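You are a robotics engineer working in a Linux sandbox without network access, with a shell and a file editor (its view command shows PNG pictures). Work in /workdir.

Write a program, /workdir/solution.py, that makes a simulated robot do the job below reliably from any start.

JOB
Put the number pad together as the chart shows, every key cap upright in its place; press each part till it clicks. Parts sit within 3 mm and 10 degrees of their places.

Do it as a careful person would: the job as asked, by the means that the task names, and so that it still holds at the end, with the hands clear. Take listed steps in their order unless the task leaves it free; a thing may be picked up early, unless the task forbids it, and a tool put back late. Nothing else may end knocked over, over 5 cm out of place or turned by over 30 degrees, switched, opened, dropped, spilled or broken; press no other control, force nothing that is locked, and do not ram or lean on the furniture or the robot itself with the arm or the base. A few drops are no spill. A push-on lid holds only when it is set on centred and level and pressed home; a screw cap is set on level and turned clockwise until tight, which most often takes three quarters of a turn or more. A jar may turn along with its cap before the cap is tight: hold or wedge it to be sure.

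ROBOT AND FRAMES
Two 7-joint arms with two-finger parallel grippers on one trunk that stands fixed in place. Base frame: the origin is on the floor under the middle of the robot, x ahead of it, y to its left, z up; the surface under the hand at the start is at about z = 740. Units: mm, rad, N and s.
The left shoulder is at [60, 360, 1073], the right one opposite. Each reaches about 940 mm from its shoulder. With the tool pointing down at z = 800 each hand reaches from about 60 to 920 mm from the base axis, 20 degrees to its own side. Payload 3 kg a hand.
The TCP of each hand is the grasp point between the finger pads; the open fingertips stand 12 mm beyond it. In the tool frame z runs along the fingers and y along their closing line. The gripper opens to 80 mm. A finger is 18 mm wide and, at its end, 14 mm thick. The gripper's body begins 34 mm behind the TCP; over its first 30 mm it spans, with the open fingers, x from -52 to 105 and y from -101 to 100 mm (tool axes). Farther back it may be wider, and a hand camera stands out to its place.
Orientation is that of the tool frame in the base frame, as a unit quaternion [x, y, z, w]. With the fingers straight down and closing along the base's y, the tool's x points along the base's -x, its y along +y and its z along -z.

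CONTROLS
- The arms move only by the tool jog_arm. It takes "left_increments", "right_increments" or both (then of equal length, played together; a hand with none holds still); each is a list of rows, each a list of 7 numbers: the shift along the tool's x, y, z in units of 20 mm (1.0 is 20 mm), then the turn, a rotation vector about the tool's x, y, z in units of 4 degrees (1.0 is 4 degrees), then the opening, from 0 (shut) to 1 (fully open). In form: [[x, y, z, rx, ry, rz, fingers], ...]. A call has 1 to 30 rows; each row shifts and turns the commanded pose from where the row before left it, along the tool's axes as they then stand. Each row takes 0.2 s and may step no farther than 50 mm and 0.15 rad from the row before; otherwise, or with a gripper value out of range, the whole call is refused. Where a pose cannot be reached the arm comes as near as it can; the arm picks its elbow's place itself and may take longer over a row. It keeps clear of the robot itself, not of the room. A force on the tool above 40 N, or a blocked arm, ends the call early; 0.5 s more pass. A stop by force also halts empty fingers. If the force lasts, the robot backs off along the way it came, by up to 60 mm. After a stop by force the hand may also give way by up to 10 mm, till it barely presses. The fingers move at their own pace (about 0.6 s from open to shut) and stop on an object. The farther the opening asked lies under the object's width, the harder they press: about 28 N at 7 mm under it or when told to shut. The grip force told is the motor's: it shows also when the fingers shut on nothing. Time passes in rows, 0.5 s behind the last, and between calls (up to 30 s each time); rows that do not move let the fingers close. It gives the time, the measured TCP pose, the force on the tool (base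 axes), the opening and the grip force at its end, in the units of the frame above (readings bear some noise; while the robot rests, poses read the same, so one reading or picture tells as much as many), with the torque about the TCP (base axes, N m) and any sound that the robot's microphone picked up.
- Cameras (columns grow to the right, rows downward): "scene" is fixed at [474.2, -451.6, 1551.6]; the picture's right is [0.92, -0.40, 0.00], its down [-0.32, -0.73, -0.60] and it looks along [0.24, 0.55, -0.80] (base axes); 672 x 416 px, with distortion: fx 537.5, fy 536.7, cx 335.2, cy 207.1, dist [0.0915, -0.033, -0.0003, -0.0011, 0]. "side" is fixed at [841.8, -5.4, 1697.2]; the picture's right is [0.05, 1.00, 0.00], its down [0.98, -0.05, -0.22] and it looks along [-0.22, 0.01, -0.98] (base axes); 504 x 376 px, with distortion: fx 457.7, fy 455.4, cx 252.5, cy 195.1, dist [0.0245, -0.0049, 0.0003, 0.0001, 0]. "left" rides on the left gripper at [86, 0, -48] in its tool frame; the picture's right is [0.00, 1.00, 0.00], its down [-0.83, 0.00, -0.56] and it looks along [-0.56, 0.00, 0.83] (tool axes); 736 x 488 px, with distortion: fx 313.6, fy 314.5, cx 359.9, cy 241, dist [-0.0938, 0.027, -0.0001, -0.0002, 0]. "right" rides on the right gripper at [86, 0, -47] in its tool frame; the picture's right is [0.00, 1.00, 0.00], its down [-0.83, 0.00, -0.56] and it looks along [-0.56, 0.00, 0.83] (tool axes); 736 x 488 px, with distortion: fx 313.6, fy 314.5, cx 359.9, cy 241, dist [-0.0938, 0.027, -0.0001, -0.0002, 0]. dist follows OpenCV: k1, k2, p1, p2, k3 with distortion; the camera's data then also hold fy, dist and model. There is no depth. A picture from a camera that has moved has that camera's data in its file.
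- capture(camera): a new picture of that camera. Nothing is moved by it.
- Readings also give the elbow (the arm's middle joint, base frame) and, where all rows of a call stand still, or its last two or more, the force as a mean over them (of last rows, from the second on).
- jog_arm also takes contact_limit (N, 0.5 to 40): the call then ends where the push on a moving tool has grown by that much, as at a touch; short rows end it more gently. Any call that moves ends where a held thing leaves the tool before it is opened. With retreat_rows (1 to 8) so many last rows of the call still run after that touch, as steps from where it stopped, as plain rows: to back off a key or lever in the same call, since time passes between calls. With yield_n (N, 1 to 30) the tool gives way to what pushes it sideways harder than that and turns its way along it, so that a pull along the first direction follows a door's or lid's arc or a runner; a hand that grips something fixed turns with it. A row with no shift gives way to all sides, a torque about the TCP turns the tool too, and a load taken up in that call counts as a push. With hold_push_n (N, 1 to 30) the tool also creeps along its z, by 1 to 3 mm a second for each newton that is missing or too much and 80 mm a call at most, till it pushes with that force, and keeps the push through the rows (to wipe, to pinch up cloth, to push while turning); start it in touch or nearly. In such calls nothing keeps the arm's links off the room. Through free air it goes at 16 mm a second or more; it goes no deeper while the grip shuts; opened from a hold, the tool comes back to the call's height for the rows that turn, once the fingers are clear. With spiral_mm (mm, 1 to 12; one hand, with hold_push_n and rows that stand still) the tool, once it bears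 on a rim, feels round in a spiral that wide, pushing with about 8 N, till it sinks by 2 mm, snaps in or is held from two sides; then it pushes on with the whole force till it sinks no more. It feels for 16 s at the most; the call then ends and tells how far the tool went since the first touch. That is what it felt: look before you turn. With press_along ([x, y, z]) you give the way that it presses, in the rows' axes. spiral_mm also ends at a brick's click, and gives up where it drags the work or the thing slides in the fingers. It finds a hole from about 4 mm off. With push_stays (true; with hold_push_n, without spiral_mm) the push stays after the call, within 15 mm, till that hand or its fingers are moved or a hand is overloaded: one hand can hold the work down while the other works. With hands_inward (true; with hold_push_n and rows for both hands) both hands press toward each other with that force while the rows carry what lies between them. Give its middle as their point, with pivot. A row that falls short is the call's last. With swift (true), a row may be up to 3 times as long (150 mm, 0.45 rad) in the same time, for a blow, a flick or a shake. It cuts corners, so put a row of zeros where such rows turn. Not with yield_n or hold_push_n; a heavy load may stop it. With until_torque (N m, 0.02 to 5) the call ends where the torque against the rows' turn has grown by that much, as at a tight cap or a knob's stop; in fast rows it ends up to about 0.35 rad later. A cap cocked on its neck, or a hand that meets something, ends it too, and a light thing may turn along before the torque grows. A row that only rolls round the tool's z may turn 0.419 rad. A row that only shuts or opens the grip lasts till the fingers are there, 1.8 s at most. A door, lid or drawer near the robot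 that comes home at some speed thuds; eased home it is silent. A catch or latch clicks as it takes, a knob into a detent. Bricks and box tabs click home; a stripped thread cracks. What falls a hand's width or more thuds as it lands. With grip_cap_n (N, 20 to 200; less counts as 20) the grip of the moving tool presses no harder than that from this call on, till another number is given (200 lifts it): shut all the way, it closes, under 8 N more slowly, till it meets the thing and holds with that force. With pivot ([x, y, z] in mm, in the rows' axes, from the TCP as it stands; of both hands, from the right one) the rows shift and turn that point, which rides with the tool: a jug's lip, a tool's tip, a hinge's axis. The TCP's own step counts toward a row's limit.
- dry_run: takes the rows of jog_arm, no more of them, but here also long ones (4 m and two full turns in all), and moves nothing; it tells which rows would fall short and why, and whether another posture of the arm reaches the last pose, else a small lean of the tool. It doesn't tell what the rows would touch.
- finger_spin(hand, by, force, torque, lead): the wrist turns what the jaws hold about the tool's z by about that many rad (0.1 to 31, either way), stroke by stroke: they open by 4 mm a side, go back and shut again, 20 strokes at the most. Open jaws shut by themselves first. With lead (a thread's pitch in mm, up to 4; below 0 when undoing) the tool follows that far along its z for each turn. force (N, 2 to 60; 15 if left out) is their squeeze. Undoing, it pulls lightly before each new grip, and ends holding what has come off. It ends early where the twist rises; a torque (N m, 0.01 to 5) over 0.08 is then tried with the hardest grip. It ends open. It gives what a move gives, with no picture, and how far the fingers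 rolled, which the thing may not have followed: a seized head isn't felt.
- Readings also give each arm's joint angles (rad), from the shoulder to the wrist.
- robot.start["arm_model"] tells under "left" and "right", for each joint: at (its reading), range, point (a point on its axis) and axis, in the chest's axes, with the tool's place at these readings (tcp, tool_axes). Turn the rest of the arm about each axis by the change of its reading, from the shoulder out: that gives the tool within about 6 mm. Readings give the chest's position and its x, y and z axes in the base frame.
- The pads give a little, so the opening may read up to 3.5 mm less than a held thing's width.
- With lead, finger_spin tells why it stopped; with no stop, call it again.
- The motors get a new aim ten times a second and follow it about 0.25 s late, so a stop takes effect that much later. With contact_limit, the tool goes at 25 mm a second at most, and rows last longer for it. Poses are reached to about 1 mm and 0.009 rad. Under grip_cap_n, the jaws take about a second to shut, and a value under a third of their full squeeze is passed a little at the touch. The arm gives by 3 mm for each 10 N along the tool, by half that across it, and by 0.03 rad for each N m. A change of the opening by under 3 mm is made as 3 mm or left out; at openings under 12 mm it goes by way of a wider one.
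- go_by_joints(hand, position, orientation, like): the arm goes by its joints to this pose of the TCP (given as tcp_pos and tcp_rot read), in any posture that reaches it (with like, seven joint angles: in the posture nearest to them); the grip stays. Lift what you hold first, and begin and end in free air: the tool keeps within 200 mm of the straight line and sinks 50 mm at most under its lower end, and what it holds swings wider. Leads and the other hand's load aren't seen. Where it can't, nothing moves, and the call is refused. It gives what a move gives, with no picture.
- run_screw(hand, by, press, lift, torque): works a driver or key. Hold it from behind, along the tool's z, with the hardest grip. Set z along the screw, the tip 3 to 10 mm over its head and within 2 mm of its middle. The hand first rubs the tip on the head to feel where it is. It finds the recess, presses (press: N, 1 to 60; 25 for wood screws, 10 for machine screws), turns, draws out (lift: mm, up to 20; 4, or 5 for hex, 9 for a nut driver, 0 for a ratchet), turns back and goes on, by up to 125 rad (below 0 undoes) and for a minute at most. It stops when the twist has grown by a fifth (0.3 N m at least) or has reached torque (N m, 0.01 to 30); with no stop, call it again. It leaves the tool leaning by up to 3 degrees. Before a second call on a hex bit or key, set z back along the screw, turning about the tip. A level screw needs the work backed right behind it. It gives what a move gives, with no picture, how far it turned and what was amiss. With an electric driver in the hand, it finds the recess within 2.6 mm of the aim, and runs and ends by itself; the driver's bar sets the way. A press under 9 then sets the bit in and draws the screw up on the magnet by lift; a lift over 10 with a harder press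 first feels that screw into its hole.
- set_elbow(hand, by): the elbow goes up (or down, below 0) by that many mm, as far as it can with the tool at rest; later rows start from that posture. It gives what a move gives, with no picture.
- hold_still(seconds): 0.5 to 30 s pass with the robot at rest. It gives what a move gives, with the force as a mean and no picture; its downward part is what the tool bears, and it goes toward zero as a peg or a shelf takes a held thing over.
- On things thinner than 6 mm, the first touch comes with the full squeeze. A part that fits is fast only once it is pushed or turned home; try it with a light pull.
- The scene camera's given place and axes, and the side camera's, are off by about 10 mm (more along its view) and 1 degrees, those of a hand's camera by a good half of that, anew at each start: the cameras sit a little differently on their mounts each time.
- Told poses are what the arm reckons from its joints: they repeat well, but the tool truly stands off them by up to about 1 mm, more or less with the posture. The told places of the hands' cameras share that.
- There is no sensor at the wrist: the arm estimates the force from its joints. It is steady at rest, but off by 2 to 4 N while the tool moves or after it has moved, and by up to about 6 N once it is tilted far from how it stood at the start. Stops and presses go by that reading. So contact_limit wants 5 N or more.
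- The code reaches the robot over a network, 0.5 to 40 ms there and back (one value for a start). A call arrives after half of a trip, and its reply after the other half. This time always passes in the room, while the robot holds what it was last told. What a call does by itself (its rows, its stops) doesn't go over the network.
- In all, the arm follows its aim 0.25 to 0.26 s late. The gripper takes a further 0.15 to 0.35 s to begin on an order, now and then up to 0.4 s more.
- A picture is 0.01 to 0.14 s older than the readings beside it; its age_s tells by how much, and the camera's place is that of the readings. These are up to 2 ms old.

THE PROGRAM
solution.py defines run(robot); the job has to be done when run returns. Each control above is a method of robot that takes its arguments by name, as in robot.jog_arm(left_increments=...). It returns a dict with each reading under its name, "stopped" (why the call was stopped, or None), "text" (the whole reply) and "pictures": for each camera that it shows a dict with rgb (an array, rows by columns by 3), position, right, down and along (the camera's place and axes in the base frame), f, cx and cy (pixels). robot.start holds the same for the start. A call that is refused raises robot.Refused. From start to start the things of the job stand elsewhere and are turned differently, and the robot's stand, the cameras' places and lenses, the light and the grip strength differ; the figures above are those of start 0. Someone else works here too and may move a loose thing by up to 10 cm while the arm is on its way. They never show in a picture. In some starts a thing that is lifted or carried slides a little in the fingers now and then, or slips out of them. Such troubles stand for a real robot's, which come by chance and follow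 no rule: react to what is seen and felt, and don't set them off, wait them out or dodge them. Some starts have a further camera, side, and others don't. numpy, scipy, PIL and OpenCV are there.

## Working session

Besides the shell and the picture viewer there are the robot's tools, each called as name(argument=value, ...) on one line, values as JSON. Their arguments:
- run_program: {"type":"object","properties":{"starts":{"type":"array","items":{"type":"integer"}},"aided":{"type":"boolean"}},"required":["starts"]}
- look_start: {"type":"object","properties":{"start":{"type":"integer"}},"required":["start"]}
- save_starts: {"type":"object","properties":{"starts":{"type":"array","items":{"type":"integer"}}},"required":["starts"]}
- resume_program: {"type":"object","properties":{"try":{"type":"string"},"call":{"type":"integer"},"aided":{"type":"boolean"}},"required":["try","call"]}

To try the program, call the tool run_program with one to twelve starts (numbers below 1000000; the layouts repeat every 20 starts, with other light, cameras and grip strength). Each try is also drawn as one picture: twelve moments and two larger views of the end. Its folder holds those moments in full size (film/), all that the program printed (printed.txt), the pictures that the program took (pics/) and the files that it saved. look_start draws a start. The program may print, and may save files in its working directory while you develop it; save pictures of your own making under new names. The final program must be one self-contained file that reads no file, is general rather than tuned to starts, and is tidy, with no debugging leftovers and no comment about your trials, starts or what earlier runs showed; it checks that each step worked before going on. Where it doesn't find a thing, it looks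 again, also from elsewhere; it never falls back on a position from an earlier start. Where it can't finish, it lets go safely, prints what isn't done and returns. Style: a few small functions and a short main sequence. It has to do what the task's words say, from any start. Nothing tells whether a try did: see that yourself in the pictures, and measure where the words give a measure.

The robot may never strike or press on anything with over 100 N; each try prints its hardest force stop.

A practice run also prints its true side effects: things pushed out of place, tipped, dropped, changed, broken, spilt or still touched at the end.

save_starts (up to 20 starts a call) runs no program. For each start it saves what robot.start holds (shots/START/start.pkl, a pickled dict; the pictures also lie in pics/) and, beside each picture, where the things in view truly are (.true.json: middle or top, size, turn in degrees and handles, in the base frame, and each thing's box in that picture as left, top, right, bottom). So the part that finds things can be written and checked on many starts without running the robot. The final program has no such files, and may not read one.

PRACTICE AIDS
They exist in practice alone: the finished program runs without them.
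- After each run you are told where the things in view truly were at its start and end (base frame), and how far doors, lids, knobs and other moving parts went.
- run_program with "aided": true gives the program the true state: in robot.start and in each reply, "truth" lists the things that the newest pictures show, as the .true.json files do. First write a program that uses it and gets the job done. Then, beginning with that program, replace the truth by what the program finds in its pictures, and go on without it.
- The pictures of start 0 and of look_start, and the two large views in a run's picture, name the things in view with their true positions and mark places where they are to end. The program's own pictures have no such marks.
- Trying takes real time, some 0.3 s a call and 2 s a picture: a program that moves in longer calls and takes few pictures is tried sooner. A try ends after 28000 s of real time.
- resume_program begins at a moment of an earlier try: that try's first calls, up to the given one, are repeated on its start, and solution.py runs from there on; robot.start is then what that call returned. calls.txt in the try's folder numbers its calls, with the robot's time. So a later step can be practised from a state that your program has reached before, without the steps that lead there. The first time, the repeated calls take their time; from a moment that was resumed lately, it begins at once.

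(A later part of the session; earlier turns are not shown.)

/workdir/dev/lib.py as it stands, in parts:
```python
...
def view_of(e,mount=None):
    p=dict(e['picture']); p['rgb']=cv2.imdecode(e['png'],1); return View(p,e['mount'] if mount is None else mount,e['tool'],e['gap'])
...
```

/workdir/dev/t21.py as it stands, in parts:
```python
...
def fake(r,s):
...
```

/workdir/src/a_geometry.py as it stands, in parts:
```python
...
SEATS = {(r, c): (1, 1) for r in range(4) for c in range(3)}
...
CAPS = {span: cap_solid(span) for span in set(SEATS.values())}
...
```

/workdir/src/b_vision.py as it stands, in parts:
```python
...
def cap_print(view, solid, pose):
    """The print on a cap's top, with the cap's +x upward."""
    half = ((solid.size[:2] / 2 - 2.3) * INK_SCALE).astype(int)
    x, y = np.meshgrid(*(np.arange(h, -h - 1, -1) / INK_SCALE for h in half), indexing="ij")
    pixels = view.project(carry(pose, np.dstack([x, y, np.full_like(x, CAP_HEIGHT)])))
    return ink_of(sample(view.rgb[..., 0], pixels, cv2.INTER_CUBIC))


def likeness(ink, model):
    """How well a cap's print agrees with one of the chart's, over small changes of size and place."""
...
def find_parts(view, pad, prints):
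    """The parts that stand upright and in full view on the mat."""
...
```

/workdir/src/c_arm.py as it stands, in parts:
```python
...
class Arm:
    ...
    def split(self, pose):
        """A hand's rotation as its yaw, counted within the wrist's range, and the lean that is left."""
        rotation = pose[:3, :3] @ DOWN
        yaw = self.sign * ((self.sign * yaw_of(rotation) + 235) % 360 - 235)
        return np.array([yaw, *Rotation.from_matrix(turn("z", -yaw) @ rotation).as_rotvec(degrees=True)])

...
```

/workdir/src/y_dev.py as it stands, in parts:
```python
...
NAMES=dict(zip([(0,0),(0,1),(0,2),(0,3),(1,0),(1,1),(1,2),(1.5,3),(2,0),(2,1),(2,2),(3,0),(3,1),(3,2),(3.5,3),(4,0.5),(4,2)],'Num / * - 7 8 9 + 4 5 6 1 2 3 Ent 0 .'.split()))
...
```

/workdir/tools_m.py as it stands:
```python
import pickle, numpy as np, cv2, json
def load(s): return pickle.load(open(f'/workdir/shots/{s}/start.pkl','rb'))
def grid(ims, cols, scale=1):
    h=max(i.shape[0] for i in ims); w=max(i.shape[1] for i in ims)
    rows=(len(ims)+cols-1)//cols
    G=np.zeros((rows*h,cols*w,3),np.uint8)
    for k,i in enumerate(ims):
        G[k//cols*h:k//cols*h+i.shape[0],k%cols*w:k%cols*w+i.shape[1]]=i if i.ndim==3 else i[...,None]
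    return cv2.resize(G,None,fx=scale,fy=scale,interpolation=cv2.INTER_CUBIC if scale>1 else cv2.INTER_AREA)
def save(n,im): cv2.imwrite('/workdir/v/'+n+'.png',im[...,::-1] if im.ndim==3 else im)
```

```bash
cd /workdir; cat src/g_rescue.py src/h_fitting.py
```

```text
# ---------------------------------------------------------------- fetching back parts that have gone astray

LEANS = range(-45, 26, 5)       # pitches that the gripper's body allows close to the mat
RELEASES = np.array([*product(range(-45, 66, 5), [0]), (0, 40), (0, -40)])     # pitch and roll for letting a part go
GRAVITY = np.array([[-hand_rotation(0, pitch + off, roll)[2] for off in (0, -20, -10, 10, 20)]
                    for pitch, roll in RELEASES])       # in the hand's axes, at each of these and about it
STALK = 0, 4, 8, 13, 19, 26, 35, 46     # heights along a finger
STROKE = 20.0                   # how far a part is pushed
FOUND = 0.55                    # the least score of a part that is truly there


def look_round(bench, spot):
    """Pictures of a spot from all sides that the nearer arm can get to."""
    arm, views = bench.arm_near(spot), []
    bench.make_way_for(arm)
    TAG[0] = "hunt"  # dev
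    for yaw, pitch in ((45, 12), (0, 0), (-45, 18), (-90, 0), (-135, 12), (-175, 5)):
        with suppress(Trouble):
            views.append(look_at(arm, spot, 150, arm.sign * yaw, pitch))
            bench.follow_pad(views[-1], spot)
    return views


def strays_near(bench, spot):
    """Notes those of the missing parts that lie near the spot, the plainest first."""
    views, wanted = look_round(bench, spot), [place.solid for place in bench.missing()]
    LOG[-1].update(spot=spot, count=len(views), filled=[nm(p) for p in bench.filled], outline=bench.outline, chart=bench.chart, found=[], loose=[(SOLIDS.index(p.solid), p.pose) for p in bench.loose])  # dev
    while wanted and len(views) > 2:
        world = bench.world(bench.busy.pad)
        pictures, relief = [Evidence(view, spot, world) for view in views], Relief(spot, world)
        pose, score, solid = max(((*locate(solid, pictures, relief), solid) for solid in dict.fromkeys(wanted)),
                                 key=lambda found: found[1])
        event("locate at", np.round(spot[:2]), SOLIDS.index(solid), brief(pose), round(score, 2))  # dev
        LOG[-1]["found"].append((SOLIDS.index(solid), pose, score))  # dev
        if score < FOUND:
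            break
        bench.strays.append(Sighting(solid, cover_way_up(views, pose) if solid is COVER else pose, score))
        event("way up", brief(bench.strays[-1].pose)) if solid is COVER else None  # dev
        wanted.remove(solid)


def hunt(bench):
    """Looks for the missing parts in any pose, farther and farther from where one was last."""
    pad = bench.busy.pad
    bench.loose = [part for part, _ in bench.assignment().values()]
    start = np.append((pad[:3, 3] if bench.last_at is None else bench.last_at)[:2], pad[2, 3] + 12)
    for steps in sorted(product(range(-6, 7), repeat=2), key=lambda steps: np.hypot(*steps)):
        spot = start + np.append(steps, 0) * 1.6 * WINDOW
        if bench.inland(pad, spot) > -100 and bench.busy.chart.room([spot]) > -20:
            strays_near(bench, spot)
            if bench.strays:
                return
    raise DeadEnd("a part was not found")


def unrest(solid, gravity):
    """A price on letting a part go, from gravity's way in its axes: by the face that it falls on, and its tilt."""
    if solid is CELL:
        return 60 * np.abs(gravity[..., 1])
    ways = (solid.offsets - solid.normals @ solid.middle) / np.maximum(gravity @ solid.normals.T, 1e-6)
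    tilt = np.degrees(np.arccos(np.clip(-gravity[..., 2], -1, 1)))
    return np.take([60, 60, 60, 60, 0, 120], ways.argmin(axis=-1)) + 0.25 * tilt


def lean_price(pitch, roll):
    return 0.1 * abs(pitch) + 0.3 * (np.maximum(pitch - 15, 0) + np.maximum(-35 - pitch, 0) + abs(roll))


def righting(solid, held):
    """The prices of the releases for a part that sits like this in the hand, with how far it has to drop and topple."""
    body, part = (points @ GRAVITY[:, 0].T for points in (BODY, carry(held, solid.corners)))
    drop = np.maximum(body.max(axis=0) - np.maximum(part.max(axis=0), TIP + 3), 0)
    return (unrest(solid, GRAVITY @ held[:3, :3]).mean(axis=1) + lean_price(*RELEASES.T)
            + 130 * drop / solid.size.max() + 0.3 * np.ptp(part, axis=0))


def filling(solid):
    """Points 1.5 mm apart all through a solid."""
    points = np.array(list(product(*(middle + np.arange(-30, 31) * 1.5 for middle in solid.middle))))
    return points[(points @ solid.normals.T < solid.offsets).all(axis=1)]


def closings(part):
    """Rotations of the hand that close about along an axis of the part, and the edges that stand out along it."""
    corners = part.solid.corners
    if part.solid is COVER:
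        corners = corners - 3.5 * np.sign(corners - part.solid.middle)      # its flat sides are held within their rims
    edges = carry(part.pose, np.vstack(np.linspace(*corners[part.solid.edges[:, :2].T], 19)))
    for axis in [part.pose[:3, 1], np.cross(part.pose[:3, 1], UP)] if part.solid.round else part.pose[:3, :3].T:
        axis = axis / np.linalg.norm(axis)
        widest = [edges[out > out.max() - 0.5] for out in (edges @ axis, -edges @ axis)]
        for skew, pitch, roll in product((0, -15, 15, 180, 165, 195), LEANS, (0, 5, -5, 10, -10, 15, -15)):
            rotation = hand_rotation(np.degrees(np.arctan2(-axis[0], axis[1])) + skew, pitch, roll)
            along = rotation[:, 1] @ axis
            if abs(along) > 0.75:
                yield rotation, np.cross(axis * np.sign(along), rotation[:, 1]), widest, lean_price(pitch, roll) + 0.7 * abs(roll)


def lowered_onto(inside, relief, hand):
    """Centres the fingers on a part's points and raises them clear of the rest: the hand, the width, the area held."""
    local = carry(inverse(hand), inside)
    across = local[np.abs(local[:, 0]) < 14, 1]
    if len(across) < 20 or np.ptp(across) > 55:
        return hand, 0, 0
    width = np.ptp(across) + 1
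    hand = shifted(hand, hand[:3, 1] * (across.max() + across.min()) / 2)
    hand = shifted(hand, max(0.0, relief.rise(carry(hand, finger_points(width, width + 6, STALK))) + TIP_LIFT) * UP)
    local = carry(inverse(hand), inside)
    return hand, width, np.sum((np.abs(local[:, 0]) < 9) & (np.abs(local[:, 2] - TIP + 9) < 9)) * 1.5 ** 3 / width


def shortfall(hand, solid, widest):
    """How far the finger pads end short of where a part is widest; a part that is held short is squeezed out."""
    locals_ = [carry(inverse(hand), points) for points in widest]
    return max(np.percentile(np.hypot(np.maximum(np.abs(local[:, 0]) - 9, 0), np.maximum(local[:, 2] - TIP, 0)), 180 / solid.size.max())
               for local in locals_)


def rescue_grips(bench, part):
    """The sound grips on a part as it lies, priced by how well they hold it and how far they let it be righted."""
    solid, world = part.solid, bench.world(bench.busy.pad, part)
    middle, inside = part.middle, carry(part.pose, filling(solid))
    relief, highest = Relief(middle, world), 110 - 50 * bench.failures_at(middle)
    slides = [slide for slide in (0, 3, -3, 6, -6, 10, -10, 15, -15, 28, -28, 37, -37) if abs(slide) < 0.45 * solid.size.max()]
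    for rotation, twist, widest, base in closings(part):
        # The shutting fingers turn the part square to them.
        squared = frame(middle, Rotation.from_rotvec(twist).as_matrix()) @ frame(-middle) @ part.pose
        base += 23 * np.linalg.norm(twist) + 110 * twist @ twist
        for slide in slides if base < highest else []:
            aim = middle + np.cross(rotation[:, 1], UP) * slide - 3 * UP
            hand, width, bite = lowered_onto(inside, relief, frame(aim - (TIP - 5) * rotation[:, 2], rotation))
            arms = [arm for arm in bench.arms if bite > 25 and arm.reaches(hand) and arm.reaches(shifted(hand, 60 * UP))]
            if arms:
                above = world.room(carry(hand, BODY))
                price = base + 0.4 * abs(slide) + 0.2 * width + 0.005 * max(0, 140 - bite) ** 2
                price += 6 * max(0, 5 - above) + 10 * max(0, shortfall(hand, solid, widest) - 1.2) ** 2
                for arm in arms if above > -3 and price < highest else []:
                    extra = righting(solid, inverse(hand) @ squared).min() + 5 * (arm is not bench.arm_near(middle))
                    yield price + extra + awkward(arm, hand), hand, Grip(arm, inverse(squared) @ hand, width, width + 6)


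def free_spots(bench, grip, part):
    """The hand's poses for setting a held part down with room all round it, as nearly upright as can be; best first."""
    arm, held, solid = grip.arm, inverse(grip.hand), part.solid
    others, world = bench.obstacles(arm.pad, part), bench.world(arm.pad, part)
    spots = [carry(arm.pad, [x, y * arm.sign, 0]) for x, y in product(range(-95, 100, 10), range(90, 280, 10))]
    spots.sort(key=lambda spot: -min(others.room([spot + UP]), bench.inland(arm.pad, spot) + 10))
    fingers = finger_points(grip.width, grip.opening, (0, 8, 19, 35))
    shape = np.vstack([solid.corners, filling(solid)[::53]])
    options, prices = [], righting(solid, held)
    for release, yaw in product(np.argsort(prices)[:4], range(-195, 106, 15)):
        price, (pitch, roll) = prices[release], RELEASES[release]
        hand = frame(rotation=hand_rotation(arm.sign * yaw, pitch, roll))
        points = carry(hand @ held, shape)
        foot = points[:, 2].min()
        points = np.vstack([points, (points - (points[:, 2:] - foot) * (hand @ held)[:3, 2]) * (1 - UP) + foot * UP])
        centred = -np.append(points[:, :2].max(axis=0) + points[:, :2].min(axis=0), 0) / 2
        centred[2] = max(-foot, lowest(hand[:3, :3], grip.width))
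        for spot in spots[:80:2]:
            goal, swept = shifted(hand, spot + centred), points + spot + centred
            spare, inland, above = others.room(swept), bench.inland(arm.pad, swept), world.room(carry(goal, BODY))
            if min(spare, inland, above + 3, others.room(carry(goal, fingers))) > 3 and arm.reaches(shifted(goal, -9 * UP)):
                options.append((price + 2 * max(0, 26 - spare) + max(0, 22 - inland) + 2 * max(0, 6 - above)
                                + awkward(arm, goal, -45 + 1.6 * min(pitch, 0)) + apart(goal, part.pose) / 60
                                + arm.remoteness(spot), goal))
    if not options:
        raise DeadEnd("there is no free spot on the mat")
    return [goal for _, goal in sorted(options, key=lambda option: option[0])]


def headings(bench, part, relief, suits):
    """The level ways to push a part to where it suits, priced by what it has to climb and by how handy it lies."""
    pad, solid = bench.busy.pad, part.solid
    others, points = bench.obstacles(pad, part), carry(part.pose, np.vstack([solid.corners, filling(solid)[::5]]))
    for way in (turn("z", heading)[:, 0] for heading in range(0, 360, 15)):
        if suits(shifted(part.pose, STROKE * way)):
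            climb = max(relief.rise(points + length * way) for length in np.linspace(4, STROKE, 5))
            end, askew = points + STROKE * way, abs(np.prod(way @ part.pose[:3, :2])) * solid.size.max()
            yield (4 * max(climb, 0) - min(others.room(end), 15) + max(0, 15 - bench.inland(pad, end)) + 0.3 * askew
                   + bench.arm_near(end[0]).remoteness(end.mean(axis=0))), way


def pushes(bench, part, suits):
    """The ways to push a part along with the shut fingertips, priced also by how well these get behind it."""
    world, itself = bench.world(bench.busy.pad, part), World([(part.solid, part.pose)])
    middle, fingers = part.middle, finger_points(-3, 0, STALK)
    relief, top, lengths = Relief(middle, world), Relief(middle, itself), np.arange(0, 60, 4)
    for (base, way), quarter, pitch, roll in product(headings(bench, part, relief, suits), (0, 90, 180, 270),
                                                     (0, 12, 24, -20, -40), (0, 10, -10, 18, -18)):
        rotation = hand_rotation(np.degrees(np.arctan2(way[1], way[0])) + quarter, pitch, roll)
        points = fingers @ rotation.T
        rear = middle + way * np.min((carry(part.pose, part.solid.corners) - middle) @ way)
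        for behind in range(-10, 36, 4):
            start = frame(rear - behind * way - points[np.argsort(points[:, 2])[:10]].mean(axis=0), rotation)
            arms = [arm for arm in bench.arms if arm.reaches(start)]
            if arms:
                swept = carry(start, fingers) + lengths[:, None, None] * way
                rise = max(relief.rise(swept[:8].reshape(-1, 3)), top.rise(swept[0])) + TIP_LIFT
                start, depths = shifted(start, rise * UP), -itself.room(swept + rise * UP)
                stroke = (lengths[np.argmax(depths > 0)] - 2 + STROKE) * way
                above = min(world.room(carry(start, BODY) + shift) for shift in (0, stroke))
                for arm in arms if above > 0 and depths[:8].max() > 1.5 else []:
                    if arm.reaches(shifted(start, stroke)):
                        yield (base + 10 * max(0, 4 - depths[:8].max()) + 0.2 * behind + lean_price(pitch, roll)
                               + 4 * max(0, 6 - above) + awkward(arm, start), arm, start, stroke)


def push(bench, part, suits=lambda pose: True, highest=np.inf):
    """Pushes a part along, each time from the same spot in some other way; tells whether there was a way."""
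    middle = part.middle
    random, spread = np.random.default_rng(len(bench.failures)), 3 * bench.failures_at(middle)
    options = [(price + spread * random.gumbel(), *how) for price, *how in pushes(bench, part, suits) if price < highest]
    if not options or bench.failures_at(middle) > 7:
        return False
    price, arm, start, stroke = min(options, key=lambda option: option[0])
    event("push", arm.side, "price", round(price), "from", np.round(start[:3, 3]), np.round(arm.split(start)[:3]), "by", np.round(stroke))  # dev
    bench.failures.append(middle)
    bench.make_way_for(arm)
    bench.loose, bench.strays, bench.last_at = [], [], middle
    arm.travel(shifted(start, 17 * UP), over_pad(arm) + 20, opening=0, rest=1)
    if not arm.move(start, step=2, contact_limit=5) and arm.move(shifted(start, stroke), step=0.8, contact_limit=5):
        # It has caught on something: tip it over that.
        arm.move(shifted(arm.aim, 10 * stroke / np.linalg.norm(stroke) + 16 * UP), step=1.2, free=False, contact_limit=9)
    arm.move(shifted(arm.aim, 40 * UP), step=10, free=False)
    return True


def rescue(bench, parts, suits=lambda pose: True):
    """Takes the part that is easiest to get at and sets it down on a free spot, if possible in a pose that suits."""
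    options = [(*option, part) for part in parts for option in rescue_grips(bench, part)]
    if not options:
        if not any(push(bench, part) for part in parts):
            raise DeadEnd("a part lies where the fingers cannot get it")
        return
    price, start, grip, part = min(options, key=lambda option: option[0])
    arm, goals = grip.arm, free_spots(bench, grip, part)
    goal = next((goal for goal in goals[:40] if suits(goal @ inverse(grip.hand))), goals[0])
    event("rescue", arm.side, "price", round(price), "w", round(grip.width), "from", np.round(start[:3, 3]), np.round(arm.split(start)[:3]), "to", np.round(goal[:3, 3]), np.round(arm.split(goal)[:3]), "tilt", brief(goal @ inverse(grip.hand))[4])  # dev
    bench.make_way_for(arm)
    bench.loose, bench.strays = [other for other in bench.loose if other is not part], []
    high = over_pad(arm) + 20
    arm.travel(shifted(start, 30 * UP), high, grip.opening)
    TAG[0] = "before rescue"  # dev
    if shows_mat(arm.look(), [part.middle])[0]:
        raise Trouble("it is no longer where it was seen")
    bench.failures.append(part.middle)
    with taking(bench, arm, start):
        shut_on(arm, start)
        TAG[0] = "rescue grip"; arm.look()  # dev
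        if not grip.width - 9 < arm.gap < grip.width + 3:
            raise Trouble("the fingers did not close on it")
        set_down(arm, goal, high)
    bench.failures.pop()


def gather(bench):
    """Sees to it that every part that is still needed stands upright on the mat, apart from the others."""
    for yaw in (0, 0, 0, -40, 30, 0, -40, 30):
        for arm in sorted(bench.arms, key=lambda arm: arm is not bench.busy):
            if bench.missing():
                bench.survey(arm, yaw)
        if not bench.missing():
            return
        say("missing", [nm(p) for p in bench.missing()])  # dev
        hunt(bench)
        rescue(bench, bench.strays)
    raise Trouble("a part could not be set upright")


# ---------------------------------------------------------------- fitting a part

HOVER_Z = 66.0          # of a held part over the mat when the hand looks at its place
TRIES = 15


def grips_for(arm, solid):
    """All ways to hold an upright part, with a price on lean and on holding it off centre.

    The cover is held by its very end and not deep, for only there can the fingers follow it down past the switches."""
    slides, lifts = ((46, -46), (0, 1, 2, 3)) if solid is COVER else ((0, 1.5, -1.5, 9.5, -9.5), [0])
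    rolls = range(-10, 11) if solid is CELL else range(-2, 3)
    for yaw, pitch, roll, slide, lift in product((0, 90, 180, 270), range(0, 17, 2), rolls, slides, lifts):
        length, width = solid.size[:2] if yaw % 180 == 0 else solid.size[1::-1]
        endwise = width > 40
        if (endwise and (solid is COVER or roll)) or (abs(slide) > 0.3 * length and solid is not COVER):
            continue
        width += 1.7 * endwise
        rotation = hand_rotation(yaw, pitch, roll)
        opening = width + (6 if solid.colour == LIGHT else 8)
        middle = turn("z", yaw) @ [slide, 0, solid.middle[2]]
        position = middle + rotation[:, 2] * (TIP_LIFT + lift + lowest(rotation, opening) - middle[2]) / rotation[2, 2]
        price = pitch + 0.4 * abs(slide) + 6 * lift + 15 * endwise + (0.5 if solid is CELL else 4) * abs(roll)
        yield price, Grip(arm, frame(position, rotation), width, opening)


def plan_grip(bench, place, part, pose, lowest_price=np.inf):
    """The best grip that suits both the spot where the part lies and its place on the pad; None if there is none."""
    best = None
    for arm in bench.arms:
        home = arm.pad @ place.pose
        around, seated = bench.obstacles(arm.pad, part), World([(TABLE, arm.pad), *bench.seated(arm.pad)])
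        relief = Relief(home[:3, 3], bench.world(arm.pad, part))
        for price, grip in grips_for(arm, place.solid):
            start, end = pose @ grip.hand, home @ grip.hand
            price += 20 * (arm is not bench.arm_near(pose[:3, 3])) + awkward(arm, start) + awkward(arm, end)
            if price > lowest_price or not (arm.reaches(start) and arm.reaches(end)):
                continue
            fingers = finger_points(grip.width, grip.opening)
            beside, above = around.room(carry(start, fingers)), around.room(carry(start, BODY))
            if beside < 0.5 or above < 1:
                continue
            price += 3 * max(0, 4 - beside) + 4 * max(0, 7 - above)
            if place.seat:
                spare = seated.room(carry(shifted(end, 2 * UP), fingers))
                price += 100 if spare < 1.2 else 2 * max(0, 3.7 - spare)
            elif place.solid is COVER:
                price += 12 * max(0.0, relief.rise(carry(end, fingers)) - 1.2)
            if price < lowest_price:
                best, lowest_price = grip, price
    say("plan", nm(place), best.arm.side, "price", round(lowest_price, 1), "hand", best.hand[:3, 3], best.arm.split(pose @ best.hand), best.arm.split(place.pose @ best.hand), "body", round(bench.obstacles(best.arm.pad, part).room(carry(pose @ best.hand, BODY)), 1)) if best else None  # dev
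    return best


def make_room(bench, place, part, pose):
    """Moves the part to where a grip suits it: by a short push if that is easy, else in the fingers."""
    def suits(moved):
        moved = moved @ inverse(part.pose) @ pose
        return plan_grip(bench, place, part, level((*moved[:2, 3], pose[2, 3]), yaw_of(moved)), 48)

    if bench.failures_at(part.middle) or not push(bench, part, suits, 35):
        rescue(bench, [part], suits)


def approach(bench, place):
    """Brings a hand over the place's part and looks at it closely: the grip, the part and its pose."""
    for _ in range(5):
        gather(bench)
        part, pose = bench.assignment()[place]
        bench.last_at = pose[:3, 3]
        grip = plan_grip(bench, place, part, pose)
        if grip is None:
            make_room(bench, place, part, pose)
            continue
        arm = grip.arm
        bench.make_way_for(arm)
        arm.travel(shifted(pose @ grip.hand, (over_pad(arm) - arm.pad[2, 3]) * UP), over_pad(arm), grip.opening, 1)
        TAG[0] = "over " + nm(place)  # dev
        view = arm.look()
        bench.update(arm, view)
        part, seen = bench.assignment().get(place, (None, None))
        if part and apart(seen, pose) < 5 and seen[:3, 0] @ pose[:3, 0] > 0.99:
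            seen, share = fit_on_mat(view, place.solid, level((*seen[:2, 3], arm.pad[2, 3]), yaw_of(seen)), (4, 2, 2))
            say("seen", brief(seen), round(share, 2), part.readings[place.seat][0] if place.seat else "")  # dev
            if share > 0.45:
                return grip, part, seen
            event("poor close look", round(share, 2))  # dev
            make_room(bench, place, part, pose)
    raise Trouble("no grip suits it")


def fit_held(view, solid, pose):
    """The pose of a part between the fingers, which hold it level and square, and the share of edges that agree."""
    return fit_edges(view, view.rgb, solid, pose, (0, 1), (4, 2, 2), creases=solid is COVER)


def grasp(bench, grip, solid, pose):
    """Takes the part; gives its pose in the hand. Only a cap shows well enough there to be measured anew."""
    arm = grip.arm
    shut_on(arm, pose @ grip.hand)
    TAG[0] = "grip"  # dev
    view = arm.look()
    if not grip.holds():
        raise Trouble("the fingers did not close on it")
    hand = arm.pose @ inverse(grip.hand)
    expected = level((*(hand[:3, 3] + arm.pose[:3, 0] * (arm.pose[:3, 0] @ (pose - hand)[:3, 3]))[:2], pose[2, 3]), yaw_of(hand))
    seen, share = fit_held(view, solid, expected)
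    say("grip", brief(inverse(expected) @ seen), round(share, 2), "gap", arm.gap)  # dev
    LOG[-1].update(expected=expected, seen=seen, place=CUR[0])  # dev
    if share < 0.2 or apart(seen, expected) > 2.8:
        bench.doubt("it does not stand square in the fingers")
    elif solid.colour == LIGHT:
        return inverse(arm.pose) @ seen
    return inverse(arm.pose) @ expected


def check_hold(bench, grip, solid, in_hand):
    """Makes sure that the part still sits in the fingers as it was taken; gives the picture."""
    arm = grip.arm
    view = arm.look()
    seen, share = fit_held(view, solid, arm.pose @ in_hand)
    say(TAG[0], brief(inverse(arm.pose @ in_hand) @ seen), round(share, 2), "gap", arm.gap)  # dev
    LOG[-1].update(expected=arm.pose @ in_hand, seen=seen, place=CUR[0])  # dev
    if not grip.holds():
        raise Trouble("it slipped out of the fingers")
    if apart(seen, arm.pose @ in_hand) > (0.9 if solid.colour == LIGHT else 2.5) or share < 0.25:
        bench.doubt("it slid in the fingers")
    return view


def set_in(bench, grip, place, in_hand):
    """Carries the held part over its place and lets it go there, as low as the fingers can get."""
    arm, hand = grip.arm, inverse(in_hand)
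    home = arm.pad @ place.pose
    dev_drop(bench, arm, place, home, hand)  # dev
    arm.travel(shifted(home, (HOVER_Z - place.pose[2, 3]) * UP) @ hand, over_pad(arm), rest=1)
    TAG[0] = "hover"  # dev
    view = check_hold(bench, grip, place.solid, in_hand)
    pad = bench.follow_pad(view, home[:3, 3], (place.solid, arm.pose @ in_hand))
    home = pad @ place.pose
    fingers = carry(home @ hand, finger_points(grip.width, grip.width))
    touch = max(2.0, Relief(home[:3, 3], bench.world(pad)).rise(fingers), 9 * (place.solid is CELL))
    arm.go(shifted(home, (touch + 12) * UP) @ hand, step=10, rest=1)
    for height in np.linspace(touch + 4, touch + 1.5, 4):
        miss = (arm.pose @ in_hand - home)[:3, 3] * [1, 1, 0]
        if height < touch + 4 and np.linalg.norm(miss) < 0.4:
            break
        arm.move(shifted(home, height * UP + 0.4 * miss) @ hand, step=3, rest=3)
    arm.move(shifted(arm.aim, (home[2, 3] - 4 - (arm.aim @ in_hand)[2, 3]) * UP), step=1, free=False, contact_limit=5)
    say("down", brief(inverse(home) @ arm.pose @ in_hand), "touch", round(touch, 1))  # dev
    let_go(arm)


def bring(bench, place):
    """Fetches the place's part and lays it in its place."""
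    grip, part, pose = approach(bench, place)
    grip.arm.clicked = False
    with taking(bench, grip.arm, pose @ grip.hand):
        in_hand = grasp(bench, grip, place.solid, pose)
        bench.loose.remove(part)
        set_in(bench, grip, place, in_hand)


def has_landed(bench, place):
    """Looks whether the part lies in its place, if need be from a second side."""
    arm = bench.busy
    home, yaw = arm.pad @ place.pose, np.clip(arm.sign * arm.split(arm.pose)[0], -135, 45)
    TAG[0] = "landed"  # dev
    for side in (yaw, yaw - 60 if yaw > -45 else yaw + 60):
        view = look_at(arm, carry(home, place.solid.size * UP), 120, arm.sign * side, opening=0)
        pad = bench.follow_pad(view, home[:3, 3], (place.solid, home))
        if lies_in_place(view, place, pad @ place.pose, bench.prints):
            return True
    return False


def press(arm, place):
    """Presses on the part with a corner of the shut fingertips, harder and harder till it clicks."""
    point = carry(arm.pad @ place.pose, place.solid.size * UP - [2.5 * (place.solid is CELL), 0, 0])
    yaw = arm.split(arm.pose)[0]
    for lean in (8, 11, 14, 17):
        rotation = max((hand_rotation(yaw, pitch, roll) for pitch, roll in product((lean, -lean), repeat=2)),
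                       key=lambda rotation: rotation[:2, 2] @ (point - arm.shoulder)[:2])
        corners = rectangle(FINGER_WIDTH, 2 * FINGER_THICK, TIP) @ rotation.T
        goal = frame(point - corners[np.argmin(corners[:, 2])], rotation)
        if arm.reaches(shifted(goal, -15 * UP)):
            break
    arm.travel(shifted(goal, 18 * UP), point[2] + 16, opening=0, rest=1)
    arm.go(shifted(goal, 9 * UP), step=6, rest=2)
    for force in (9, 18, 30):
        if not arm.clicked:
            arm.move(shifted(goal, -22 * UP), step=1.5, contact_limit=force)
            say("press", force, arm.pose[:3, 3] - goal[:3, 3], arm.clicked, "lean", lean)  # dev
    arm.move(shifted(arm.aim, (over_pad(arm) + TIP + 4 - arm.aim[2, 3]) * UP), step=15, free=False)


def fit(bench, place):
    """Brings a part home and makes sure of it; after each mishap it takes stock anew."""
    bench.doubts = 0
    for arm in bench.arms:
        arm.clicked = False
    for _ in range(TRIES):
        reason = "it did not land in its place"
        try:
            bring(bench, place)
        except Trouble as trouble:
            reason = str(trouble)
            event("TROUBLE", trouble)  # dev
        if has_landed(bench, place):
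            if not bench.busy.clicked:
                press(bench.busy, place)
            if bench.busy.clicked:
                bench.filled.append(place)
                return
            reason = "it did not click"
        event("again:", reason) if reason.startswith("it did not") else None  # dev
        bench.loose, bench.strays = [], []
    raise Trouble(reason)
```

```bash
cd /workdir; cat dev/lib.py; cat dev/t21.py | head -60; ls runs | tail -30; ls shots | head -30; cat dev/drops.py
```

```text
import sys, glob, pickle, time
sys.path.insert(0,'/workdir')
from tools_m import load, grid, save
for _f in sorted(glob.glob('/workdir/src/[a-y]_*.py')): exec(compile(open(_f).read(),_f,'exec'))
def show(view,items=(),k=1,gamma=0.8,tint=True):
    im=(255*(view.rgb/255)**gamma).astype(np.uint8)
    if tint: im[view.clear==0]=im[view.clear==0]//2+np.uint8([0,0,100])
    im=cv2.resize(im,None,fx=k,fy=k,interpolation=cv2.INTER_CUBIC)
    for solid,pose in items:
        pts,_=solid.edge_points(carry(np.linalg.inv(pose),view.pose[:3,3]),True)
        for u in view.project(carry(pose,pts)):
            x,y=np.round((u+.5)*k-.5).astype(int)
            if 0<=x<im.shape[1] and 0<=y<im.shape[0]: cv2.circle(im,(int(x),int(y)),k//3,(255,0,255),-1)
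    return im
def crop(view,point,items=(),k=3,r=60,**kw):
    im=show(view,items,k,**kw); u,v=((view.project(point)+.5)*k).astype(int); R=r*k
    im=np.pad(im,((R,R),(R,R),(0,0))); u=np.clip(u,0,im.shape[1]-2*R); v=np.clip(v,0,im.shape[0]-2*R)
    return im[v:v+2*R,u:u+2*R].copy()
def label(im,t): return cv2.putText(np.ascontiguousarray(im),str(t),(4,16),0,0.55,(255,255,0),2)
def rl(n,s): return pickle.load(open(f'/workdir/runs/{n:03d}_start{s}/log.pkl','rb'))
def view_of(e,mount=None):
    p=dict(e['picture']); p['rgb']=cv2.imdecode(e['png'],1); return View(p,e['mount'] if mount is None else mount,e['tool'],e['gap'])
def up(im,k): return cv2.resize(im,None,fx=k,fy=k,interpolation=cv2.INTER_CUBIC)
TRUE={'9':(673,110),'Num':(672,168),'*':(674,222),'7':(728,113),'5':(730,169),'4':(729,227),'0':(790,111),'+':(789,165),'-':(787,226),'Ent':(673,-101),'.':(672,-157),'1':(673,-216),'8':(733,-100),'3':(731,-157),'6':(729,-216),'/':(789,-157),'2':(790,-215)}
def true_name(p):
    n=min(TRUE,key=lambda k:np.hypot(*(np.array(TRUE[k])-p[:2,3]))); return n if np.hypot(*(np.array(TRUE[n])-p[:2,3]))<9 else '?'
def recal(L,side):
    S=[]
    for e in L:
        if e['tag']=='cal' and e['side']==side and len(S)<7:
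            v=view_of(e); m=match_stems(v,773)
            if m: S.append((v,*m))
    z=[e['pad'] for e in L if e['side']==side and e['tag']=='survey'][0][2,3]
    return fit_mount(S,level((730,5,750)),z)[:2]
def stem_shift(v,pp):
    sp=red_spots(v); out=[]
    for seat in SEATS:
        st=carry(pp,stem_point(seat))
        if not len(sp): break
        ms=v.on_plane(sp,st[2])-st; m=ms[np.argmin(np.linalg.norm(ms,axis=1))]
        if np.linalg.norm(m)<4: out.append(m[:2])
    return np.median(out,axis=0) if out else np.zeros(2)*np.nan
from lib import *
class R: pass
def fake(r,s):
    L=rl(r,s); rob=R(); rob.start={f'{a}_{k}':v for a in('left','right') for k,v in (('tcp_pos',[500,0,980]),('tcp_rot',[0,1,0,0]),('finger_gap',80))}
    b=Bench(rob)
    for e in L:
        if e['tag']=='chart' and b.prints is None: b.prints,b.chart=read_chart(view_of(e)) or (None,None)
    n=0
    for e in L:
        if e['tag']=='survey' and n<8:
            n+=1; arm=b.arms[e['side']=='left']; arm.pad=e['pad']; arm.chart=World([(CHART,b.chart)]); v=view_of(e); b.extend_mat(arm,v); b.update(arm,v)
    return b,L
if __name__=='__main__':
  for s in (3,6,7):
    b,L=fake(17,s); print(s,len(b.loose),[nm(p) for p in b.missing()],cv2.minAreaRect(b.outline))
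    t=time.time()
    for place in PLACES[:2 if s!=3 else 19]:
        part,pose=b.assignment()[place]; TRACE.clear(); plan_grip(b,place,part,pose); print(TRACE); b.loose.remove(part); b.filled.append(place)
    print(time.time()-t)
  b,L=fake(17,6)
  for solid,pose in ((CAPS[1,1],frame((746,-190,759),turn('z',30)@turn('x',98.5))),(CAPS[1,1],frame((668,-72,760),turn('z',40)@turn('x',180))),(CELL,level((898,135,740),5)),(CELL,level((820,135,750),5)),(CAPS[1,1],frame((712,-1,772),turn('z',83)@turn('x',40)))):
    part=Sighting(solid,pose,1); b.strays=[part]; t=time.time()
    o=list(rescue_grips(b,part))
    if not o: print('none'); continue
    pr,g=min(o,key=lambda o:o[0]); t1=time.time(); goal=free_spot(b,g,part); st=pose@g.hand
    print(len(o),round(pr),g.arm.side,round(g.width),st[:3,3],g.arm.split(st),'->',goal[:3,3],g.arm.split(goal),brief(goal@inverse(g.hand)),round(t1-t,1),round(time.time()-t1,1))
015_start2
016_start1
017_start1
017_start3
017_start4
017_start5
017_start6
017_start7
018_start1
019_start1
020_start3
020_start7
021_start2
022_start2
023_start2
024_start4
024_start5
024_start6
025_start4
026_start10
026_start8
026_start9
027_start11
027_start12
027_start13
027_start14
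027_start15
027_start16
028_start17
028_start18
0
1
10
11
12
13
14
15
16
17
18
19
2
3
4
5
6
7
8
9
def dev_setup(robot):
    random = np.random.default_rng(int(abs(robot.start["left_tcp_pos"][0] * 10 + robot.start["right_tcp_pos"][1] * 70)))
    for k, place in enumerate(PLACES):
        if place.seat and random.random() < 0.6:
            spread = random.choice([3, 10, 25])
            DROPS[nm(place)] = [[*random.normal(size=2) * spread, *random.normal(size=2) * [8, 5], 0]]
```

```bash
cd /workdir; python - <<'E'
import json,glob,os
for s in sorted(os.listdir('shots'),key=int)[:20]:
    fs=glob.glob(f'shots/{s}/**/*.true.json',recursive=True)
    d={}
    for f in fs:
        t=json.load(open(f))
        t=t if isinstance(t,list) else t.get('things',t)
        for x in t:
            d[x.get('name')]=x
    if s=='0': print(list(d.values())[:3])
    print(s,[(k[-8:],round(v.get('turn',v.get('turn_deg',0)) or 0)) for k,v in d.items()])
E
```

```text
[{'name': 'penlight cell', 'centre': [849.0, 135.0, 757.0], 'size': [50.0, 14.0, 14.0], 'yaw': -90.0, 'tilt': 0, 'foot_top_z': [750.0, 764.0], 'box': [283, 297, 315, 306]}, {'name': 'cell cover', 'centre': [849.0, -135.0, 755.0], 'size': [88.0, 27.0, 11.0], 'yaw': -86.0, 'tilt': 0, 'foot_top_z': [750.0, 761.0], 'box': [115, 289, 172, 308]}, {'name': 'key cap', 'centre': [731.0, -157.0, 755.0], 'size': [18.0, 18.0, 10.0], 'yaw': -74.0, 'tilt': 0, 'foot_top_z': [750.0, 760.0], 'box': [91, 234, 111, 249]}]
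0 [('ght cell', 0), ('ll cover', 0), ('key cap', 0), (' key cap', 0)]
1 [('ght cell', 0), ('ll cover', 0), ('key cap', 0), (' key cap', 0)]
2 [('ght cell', 0), ('ll cover', 0), ('key cap', 0), (' key cap', 0)]
3 [('ght cell', 0), ('ll cover', 0), ('key cap', 0), (' key cap', 0)]
4 [('ght cell', 0), ('ll cover', 0), ('key cap', 0), (' key cap', 0)]
5 [('ght cell', 0), ('ll cover', 0), ('key cap', 0), (' key cap', 0)]
6 [('ght cell', 0), ('ll cover', 0), ('key cap', 0), (' key cap', 0)]
7 [('ght cell', 0), ('ll cover', 0), ('key cap', 0), (' key cap', 0)]
8 [('ght cell', 0), ('ll cover', 0), ('key cap', 0), (' key cap', 0)]
9 [('ght cell', 0), ('ll cover', 0), ('key cap', 0), (' key cap', 0)]
10 [('ght cell', 0), ('ll cover', 0), ('key cap', 0), (' key cap', 0)]
11 [('ght cell', 0), ('ll cover', 0), ('key cap', 0), (' key cap', 0)]
12 [('ght cell', 0), ('ll cover', 0), ('key cap', 0), (' key cap', 0)]
13 [('ght cell', 0), ('ll cover', 0), ('key cap', 0), (' key cap', 0)]
14 [('ght cell', 0), ('ll cover', 0), ('key cap', 0), (' key cap', 0)]
15 [('ght cell', 0), ('ll cover', 0), ('key cap', 0), (' key cap', 0)]
16 [('ght cell', 0), ('ll cover', 0), ('key cap', 0), (' key cap', 0)]
17 [('ght cell', 0), ('ll cover', 0), ('key cap', 0), (' key cap', 0)]
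18 [('ght cell', 0), ('ll cover', 0), ('key cap', 0), (' key cap', 0)]
19 [('ght cell', 0), ('ll cover', 0), ('key cap', 0), (' key cap', 0)]
```

```bash
cd /workdir; python - <<'E'
import json,glob,os
for s in sorted(os.listdir('shots'),key=int)[:20]:
    fs=glob.glob(f'shots/{s}/**/*.true.json',recursive=True)
    d={}
    for f in fs:
        t=json.load(open(f))
        t=t if isinstance(t,list) else t.get('things',t)
        for x in t:
            if 'centre' in x: d[(x.get('name'),tuple(x['centre']))]=x
    print(s,sorted([round(v.get('yaw',0)) for k,v in d.items() if 'cap' in k[0]]))
E
cat > dev/t50.py <<'E'
from t21 import *
# does the print tell true upright for symmetric glyphs?
import os
SYM=['/','*','-','+','8','0','6','9']
seat_of={v:k for k,v in NAMES.items()}
res={n:[] for n in SYM}
ims=[]
for r,s in [(27,11),(27,12),(27,13),(27,14),(27,15),(27,16),(26,8),(26,9),(26,10),(24,5),(24,6),(17,1),(17,3),(17,7)]:
    b,L=fake(r,s); row=[];row2=[]
    for n in SYM:
        es=[e for e in L if e['tag']=='over '+n]
        if not es: row.append(np.zeros((60,60)));row2.append(np.zeros((60,60))); continue
        e=es[0]; v=view_of(e); seat=seat_of[n]
        ps=[p for p in find_parts(v,e['pad'],b.prints) if p.readings and seat in p.readings]
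        if not ps: row.append(np.zeros((60,60)));row2.append(np.zeros((60,60))); continue
        p=min(ps,key=lambda p:p.readings[seat][0]); pose=p.readings[seat][1]
        solid=CAPS[SEATS[seat]]
        ink=cap_print(v,solid,pose)
        a,c=likeness(ink,b.prints[seat]),likeness(ink[::-1,::-1].copy(),b.prints[seat])
        w=np.maximum(ink-0.2,0); cy,cx=ndimage.center_of_mass(w); m=b.prints[seat]; my,mx=ndimage.center_of_mass(np.maximum(m-0.2,0))
        res[n].append((a-c,cy-(ink.shape[0]-1)/2,cx-(ink.shape[1]-1)/2,my-(m.shape[0]-1)/2,mx-(m.shape[1]-1)/2,a))
        def c60(i):
            i=np.pad(i,40); y,x=i.shape[0]//2,i.shape[1]//2; return i[y-30:y+30,x-30:x+30]
        row.append(c60(ink)); row2.append(c60(m))
    ims.append(np.hstack(row+row2))
for n in SYM:
    a=np.array(res[n]); print(n); print(np.round(a.T*[[100],[1],[1],[1],[1],[100]],1))
cv2.imwrite('/workdir/v/a.png',255*(1-np.vstack(ims)))
E
cd dev; python t50.py
```

```text
0 [-112, -109, -108, -101, -92, -89, -85, -82, -75, -74, -68, -68, -10, 6]
1 [-112, -109, -108, -101, -92, -89, -85, -82, -75, -74, -68, -68, -10, 6]
2 [-112, -109, -108, -101, -92, -89, -85, -82, -75, -74, -68, -68, -10, 6]
3 [-112, -109, -108, -101, -92, -89, -85, -82, -75, -74, -68, -68, -10, 6]
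4 [-112, -109, -108, -101, -92, -89, -85, -82, -75, -74, -68, -68, -10, 6]
5 [-112, -109, -108, -101, -92, -89, -85, -82, -75, -74, -68, -68, -10, 6]
6 [-112, -109, -108, -101, -92, -89, -85, -82, -75, -74, -68, -68, -10, 6]
7 [-112, -109, -108, -101, -92, -89, -85, -82, -75, -74, -68, -68, -10, 6]
8 [-112, -109, -108, -101, -92, -89, -85, -82, -75, -74, -68, -68, -10, 6]
9 [-112, -109, -108, -101, -92, -89, -85, -82, -75, -74, -68, -68, -10, 6]
10 [-112, -109, -108, -101, -92, -89, -85, -82, -75, -74, -68, -68, -10, 6]
11 [-112, -109, -108, -101, -92, -89, -85, -82, -75, -74, -68, -68, -10, 6]
12 [-112, -109, -108, -101, -92, -89, -85, -82, -75, -74, -68, -68, -10, 6]
13 [-112, -109, -108, -101, -92, -89, -85, -82, -75, -74, -68, -68, -10, 6]
14 [-112, -109, -108, -101, -92, -89, -85, -82, -75, -74, -68, -68, -10, 6]
15 [-112, -109, -108, -101, -92, -89, -85, -82, -75, -74, -68, -68, -10, 6]
16 [-112, -109, -108, -101, -92, -89, -85, -82, -75, -74, -68, -68, -10, 6]
17 [-112, -109, -108, -101, -92, -89, -85, -82, -75, -74, -68, -68, -10, 6]
18 [-112, -109, -108, -101, -92, -89, -85, -82, -75, -74, -68, -68, -10, 6]
19 [-112, -109, -108, -101, -92, -89, -85, -82, -75, -74, -68, -68, -10, 6]
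/
[[ 7.5  6.6  3.4  1.   4.5  1.8  3.4  7.2 10.7  2.6]
 [ 0.1 -0.4 -0.1  0.7 -0.5 -0.1  0.3 -0.1  1.1 -0.2]
 [-2.2 -2.1 -2.1 -2.1 -2.1 -2.3 -2.3 -2.5  2.1 -2.3]
 [-0.8 -0.4 -0.6 -1.  -0.4 -0.4  0.5 -0.5 -0.1 -1.1]
 [-1.6 -1.5 -0.8 -0.4 -1.1 -0.6 -1.  -1.2 -1.8 -0.8]
 [98.4 98.3 98.7 97.4 99.2 97.1 99.  99.1 49.5 97.6]]
*
[[85.3 80.9 86.8 85.4 83.4 88.7 83.1 80.5 88.9 86.6]
 [-5.9 -5.7 -5.9 -5.9 -6.  -6.2 -5.9 -5.9 -6.2 -6.1]
 [ 1.4  1.7  1.6  1.6  1.7  1.7  1.5  1.7  1.5  1.4]
 [-6.7 -6.6 -6.  -5.9 -5.5 -6.1 -5.7 -5.8 -6.2 -6.3]
 [-1.2 -1.1 -0.4 -0.3 -0.8 -0.3 -0.6 -1.  -1.2 -0.4]
 [94.2 94.7 97.4 97.5 97.  97.3 96.9 95.5 96.1 95.1]]
-
[[98.3 98.4 98.1 98.7 97.  98.1 98.5 98.8 98.2 97.3]
 [-5.1 -5.6 -5.1 -5.2 -6.  -5.4 -5.8 -5.  -5.6 -5.8]
 [-0.5 -0.2 -0.1 -0.5 -0.2 -0.4 -0.1 -0.3 -0.2 -0.5]
 [-5.  -5.2 -4.2 -3.7 -3.4 -4.3 -4.1 -4.3 -4.4 -4. ]
 [-1.4 -1.1 -0.7 -0.8 -1.  -0.6 -1.  -1.4 -1.2 -0.9]
 [98.3 98.4 98.1 98.7 97.  98.1 98.5 98.8 98.2 97.3]]
+
[[29.8 37.9 21.6 22.7 14.2 34.8 25.9 32.8 26.1 20.2]
 [-4.  -4.3 -4.1 -4.  -3.8 -5.5 -3.7 -4.1 -4.2 -4. ]
 [-0.2  0.  -0.2 -0.2  0.2  0.1  0.2 -0.1  0.1 -0.2]
 [-2.8 -2.7 -2.1 -2.  -1.2 -2.1 -2.2 -2.5 -2.5 -2.2]
 [-1.  -0.8 -0.7 -1.  -0.8 -0.7 -0.9 -1.1 -0.9 -0.6]
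 [97.8 98.5 97.2 97.4 97.2 95.5 98.4 97.5 96.9 96.4]]
8
[[ 8.   8.2  6.1  6.5  6.1  5.4  4.5  6.   6.5  6.7]
 [-1.8 -2.5 -1.6 -1.4 -1.9 -1.5 -1.7 -1.7 -1.5 -1.3]
 [-0.3 -0.4 -0.2 -0.7 -0.  -0.4 -0.1 -0.5 -0.1 -0.2]
 [-1.1 -0.7 -0.5 -0.4 -0.4 -0.3  0.1 -0.4 -0.3 -0.7]
 [-1.4 -1.5 -0.9 -0.6 -0.9 -0.8 -0.9 -1.2 -1.6 -0.8]
 [98.2 97.9 98.7 99.  98.2 98.6 97.4 97.9 97.4 98.4]]
0
[[ 0.7  2.4  1.2  1.2  0.9  0.2  1.8  0.2  2.6  0.8]
 [-1.3 -2.3 -1.5 -2.  -1.9 -2.5 -1.8 -1.6 -2.  -2. ]
 [-0.2 -0.2 -0.3 -0.2 -0.3 -0.4 -0.5 -0.3 -0.7 -0.4]
 [-0.1 -0.4 -0.6 -0.4 -0.3 -0.1 -0.4 -0.1 -0.6 -0.2]
 [-0.9 -1.6 -0.9 -1.2 -0.8 -1.  -1.1 -0.9 -1.8 -0.9]
 [97.8 97.3 98.9 98.  98.2 97.1 97.8 97.6 97.9 97.2]]
6
[[16.2 15.2 15.4 15.  14.2 14.1 15.9 15.8 17.1 15.2]
 [-1.7 -1.9 -1.5 -1.1 -1.1 -1.5 -1.  -1.3 -1.2 -1.3]
 [-0.7 -0.6 -1.  -1.2 -1.  -1.3 -1.2 -1.  -1.  -0.7]
 [-0.3 -0.6 -0.   0.1  0.3  0.3  0.3  0.1 -0.1 -0.3]
 [-1.7 -1.7 -1.2 -1.6 -1.5 -1.5 -1.8 -1.7 -1.9 -1.3]
 [98.4 98.5 98.1 98.2 98.  97.6 98.5 98.1 98.7 98.4]]
9
[[16.3 16.2 14.2 14.1 14.5 13.9 14.8 16.2 16.3 14.2]
 [-2.4 -2.5 -2.5 -3.  -2.3 -2.6 -2.6 -2.1 -2.9 -2.6]
 [ 0.6  0.2  0.3  0.1  0.6  0.2  0.1  0.1  0.6  0.7]
 [-1.7 -1.5 -1.  -1.1 -0.8 -0.7 -0.9 -1.2 -1.2 -1.3]
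 [-1.  -0.7 -0.2 -0.3 -0.4 -0.3 -0.6 -0.7 -0.8 -0.5]
 [98.  98.4 98.  97.4 98.3 97.7 97.4 98.8 97.9 97.5]][ WARN:0@130.453] global loadsave.cpp:1063 imwrite_ Unsupported depth image for selected encoder is fallbacked to CV_8U.
```

```bash
cd /workdir; grep -h "locate at" runs/02[0-8]*/printed.txt | python -c "
import sys,re
rows=[]
for l in sys.stdin:
    n=re.findall(r'-?\d+\.?\d*',l.split('locate at')[1]); n=list(map(float,n))
    x,y,z,s=n[3],n[4],n[5],n[-1]
    rows.append((s,int(n[2]),round(x),round(y),round(z)))
rows.sort()
print(len(rows)); print([r for r in rows if 0.3<r[0]<0.75])
"; cat dev/resume.py; cat dev/ed.py; grep -n "locate at\|drop" runs/028_start18/printed.txt | tail -40 | head -12
```

```text
229
[(0.32, 0, 898, -65, 756), (0.34, 0, 634, -268, 760), (0.4, 0, 895, 3, 745), (0.47, 4, 840, -69, 761), (0.49, 4, 859, -42, 761), (0.54, 0, 573, -7, 749), (0.57, 4, 802, 6, 766), (0.67, 4, 859, -155, 750), (0.7, 4, 774, -255, 759), (0.7, 4, 839, -47, 750), (0.71, 0, 794, -73, 758), (0.71, 4, 832, 6, 750), (0.71, 4, 854, -43, 760), (0.72, 4, 833, 5, 749), (0.73, 4, 859, -42, 750), (0.74, 3, 743, 120, 755), (0.74, 4, 839, -59, 761)]
"""usage: resume.py run start picture -> appends a state-restoring hook to solution.py and prints the call number"""
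from t21 import *
import base64,re
r,s,n=map(int,sys.argv[1:4]); import os; base=int(os.environ.get('BASE',r)); b,L0=fake(base,s); L=rl(r,s)
arms={}
for e in (L0 if base!=r else [])+L[:n+1]:
    if e['tag']!='cal': arms[e['side']]=(e['mount'],e['pad'])
filled=os.environ['FILLED'].split(',') if 'FILLED' in os.environ else []
for line in open(f'/workdir/runs/{r:03d}_start{s}/trace.txt'):
    if line.startswith(f'   # picture {n} '): break
    if line.startswith('OK '): filled.append(line[3:].rsplit(' ',1)[0])
st=dict(arms=arms,prints=b.prints,chart=b.chart,outline=b.outline,filled=filled,busy=L[n]['side'],last=L[n].get('spot',L[n]['tool'][:3,3]))
calls=[l.split()[0] for l in open(f'/workdir/runs/{r:03d}_start{s}/calls.txt') if 'capture' in l]
calls=calls[len(calls)-len(L):]
print('call',calls[n],'t',L[n]['t'],filled)
open('/workdir/solution.py','a').write(f'''
import base64
def get_ready(bench, robot):
    st = pickle.loads(base64.b64decode({base64.b64encode(pickle.dumps(st))!r}))
    bench.prints, bench.chart, bench.outline, bench.last_at = st['prints'], st['chart'], st['outline'], st['last']
    for arm in bench.arms:
        arm.mount, arm.pad = st['arms'][arm.side]; arm.chart = World([(CHART, bench.chart)])
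        if arm.side == st['busy']: bench.busy = arm
    bench.filled = [p for p in PLACES if nm(p) in st['filled']]
_fit = fit
STOP = {sys.argv[4] if len(sys.argv)>4 else ''!r}
def fit(bench, place):
    if nm(place) == STOP: raise DeadEnd('practice stop')
    if place not in bench.filled: _fit(bench, place)
''')
def sub(f,a,b):
    p='/workdir/src/'+f; s=open(p).read(); assert s.count(a)==1,(f,a,s.count(a)); open(p,'w').write(s.replace(a,b))
def between(f,a,b,new):
    p='/workdir/src/'+f; s=open(p).read(); i=s.index(a); j=s.index(b,i) if b else len(s); open(p,'w').write(s[:i]+new+s[j:])
23:7 #186 drop [ 3.  1. -8.  2.  0.]
24:7 #186 TROUBLE dropped on purpose
25:4 #202 drop [-5. -1.  5.  2.  0.]
26:4 #202 TROUBLE dropped on purpose
27:4 #218 locate at [724.  32.] 0 [782.26 103.75 762.44 -17.94  33.41] 0.13
28:4 #224 locate at [619.  32.] 0 [632.48  -5.77 749.99  30.51   1.06] 0.86
30:. #240 drop [ -4. -10. -10.   3.   0.]
31:. #240 TROUBLE dropped on purpose
32:. #256 locate at [690. -17.] 0 [615.33  51.46 752.35  93.78  70.84] 0.18
33:. #262 locate at [584. -17.] 0 [ 573.17   -6.54  749.47 -116.09   98.99] 0.54
34:. #268 locate at [ 690. -123.] 0 [618.87 -95.79 758.9   88.31  94.72] 0.27
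35:. #274 locate at [690.  89.] 0 [751.65  32.95 790.54  90.73 177.36] 0.14
```

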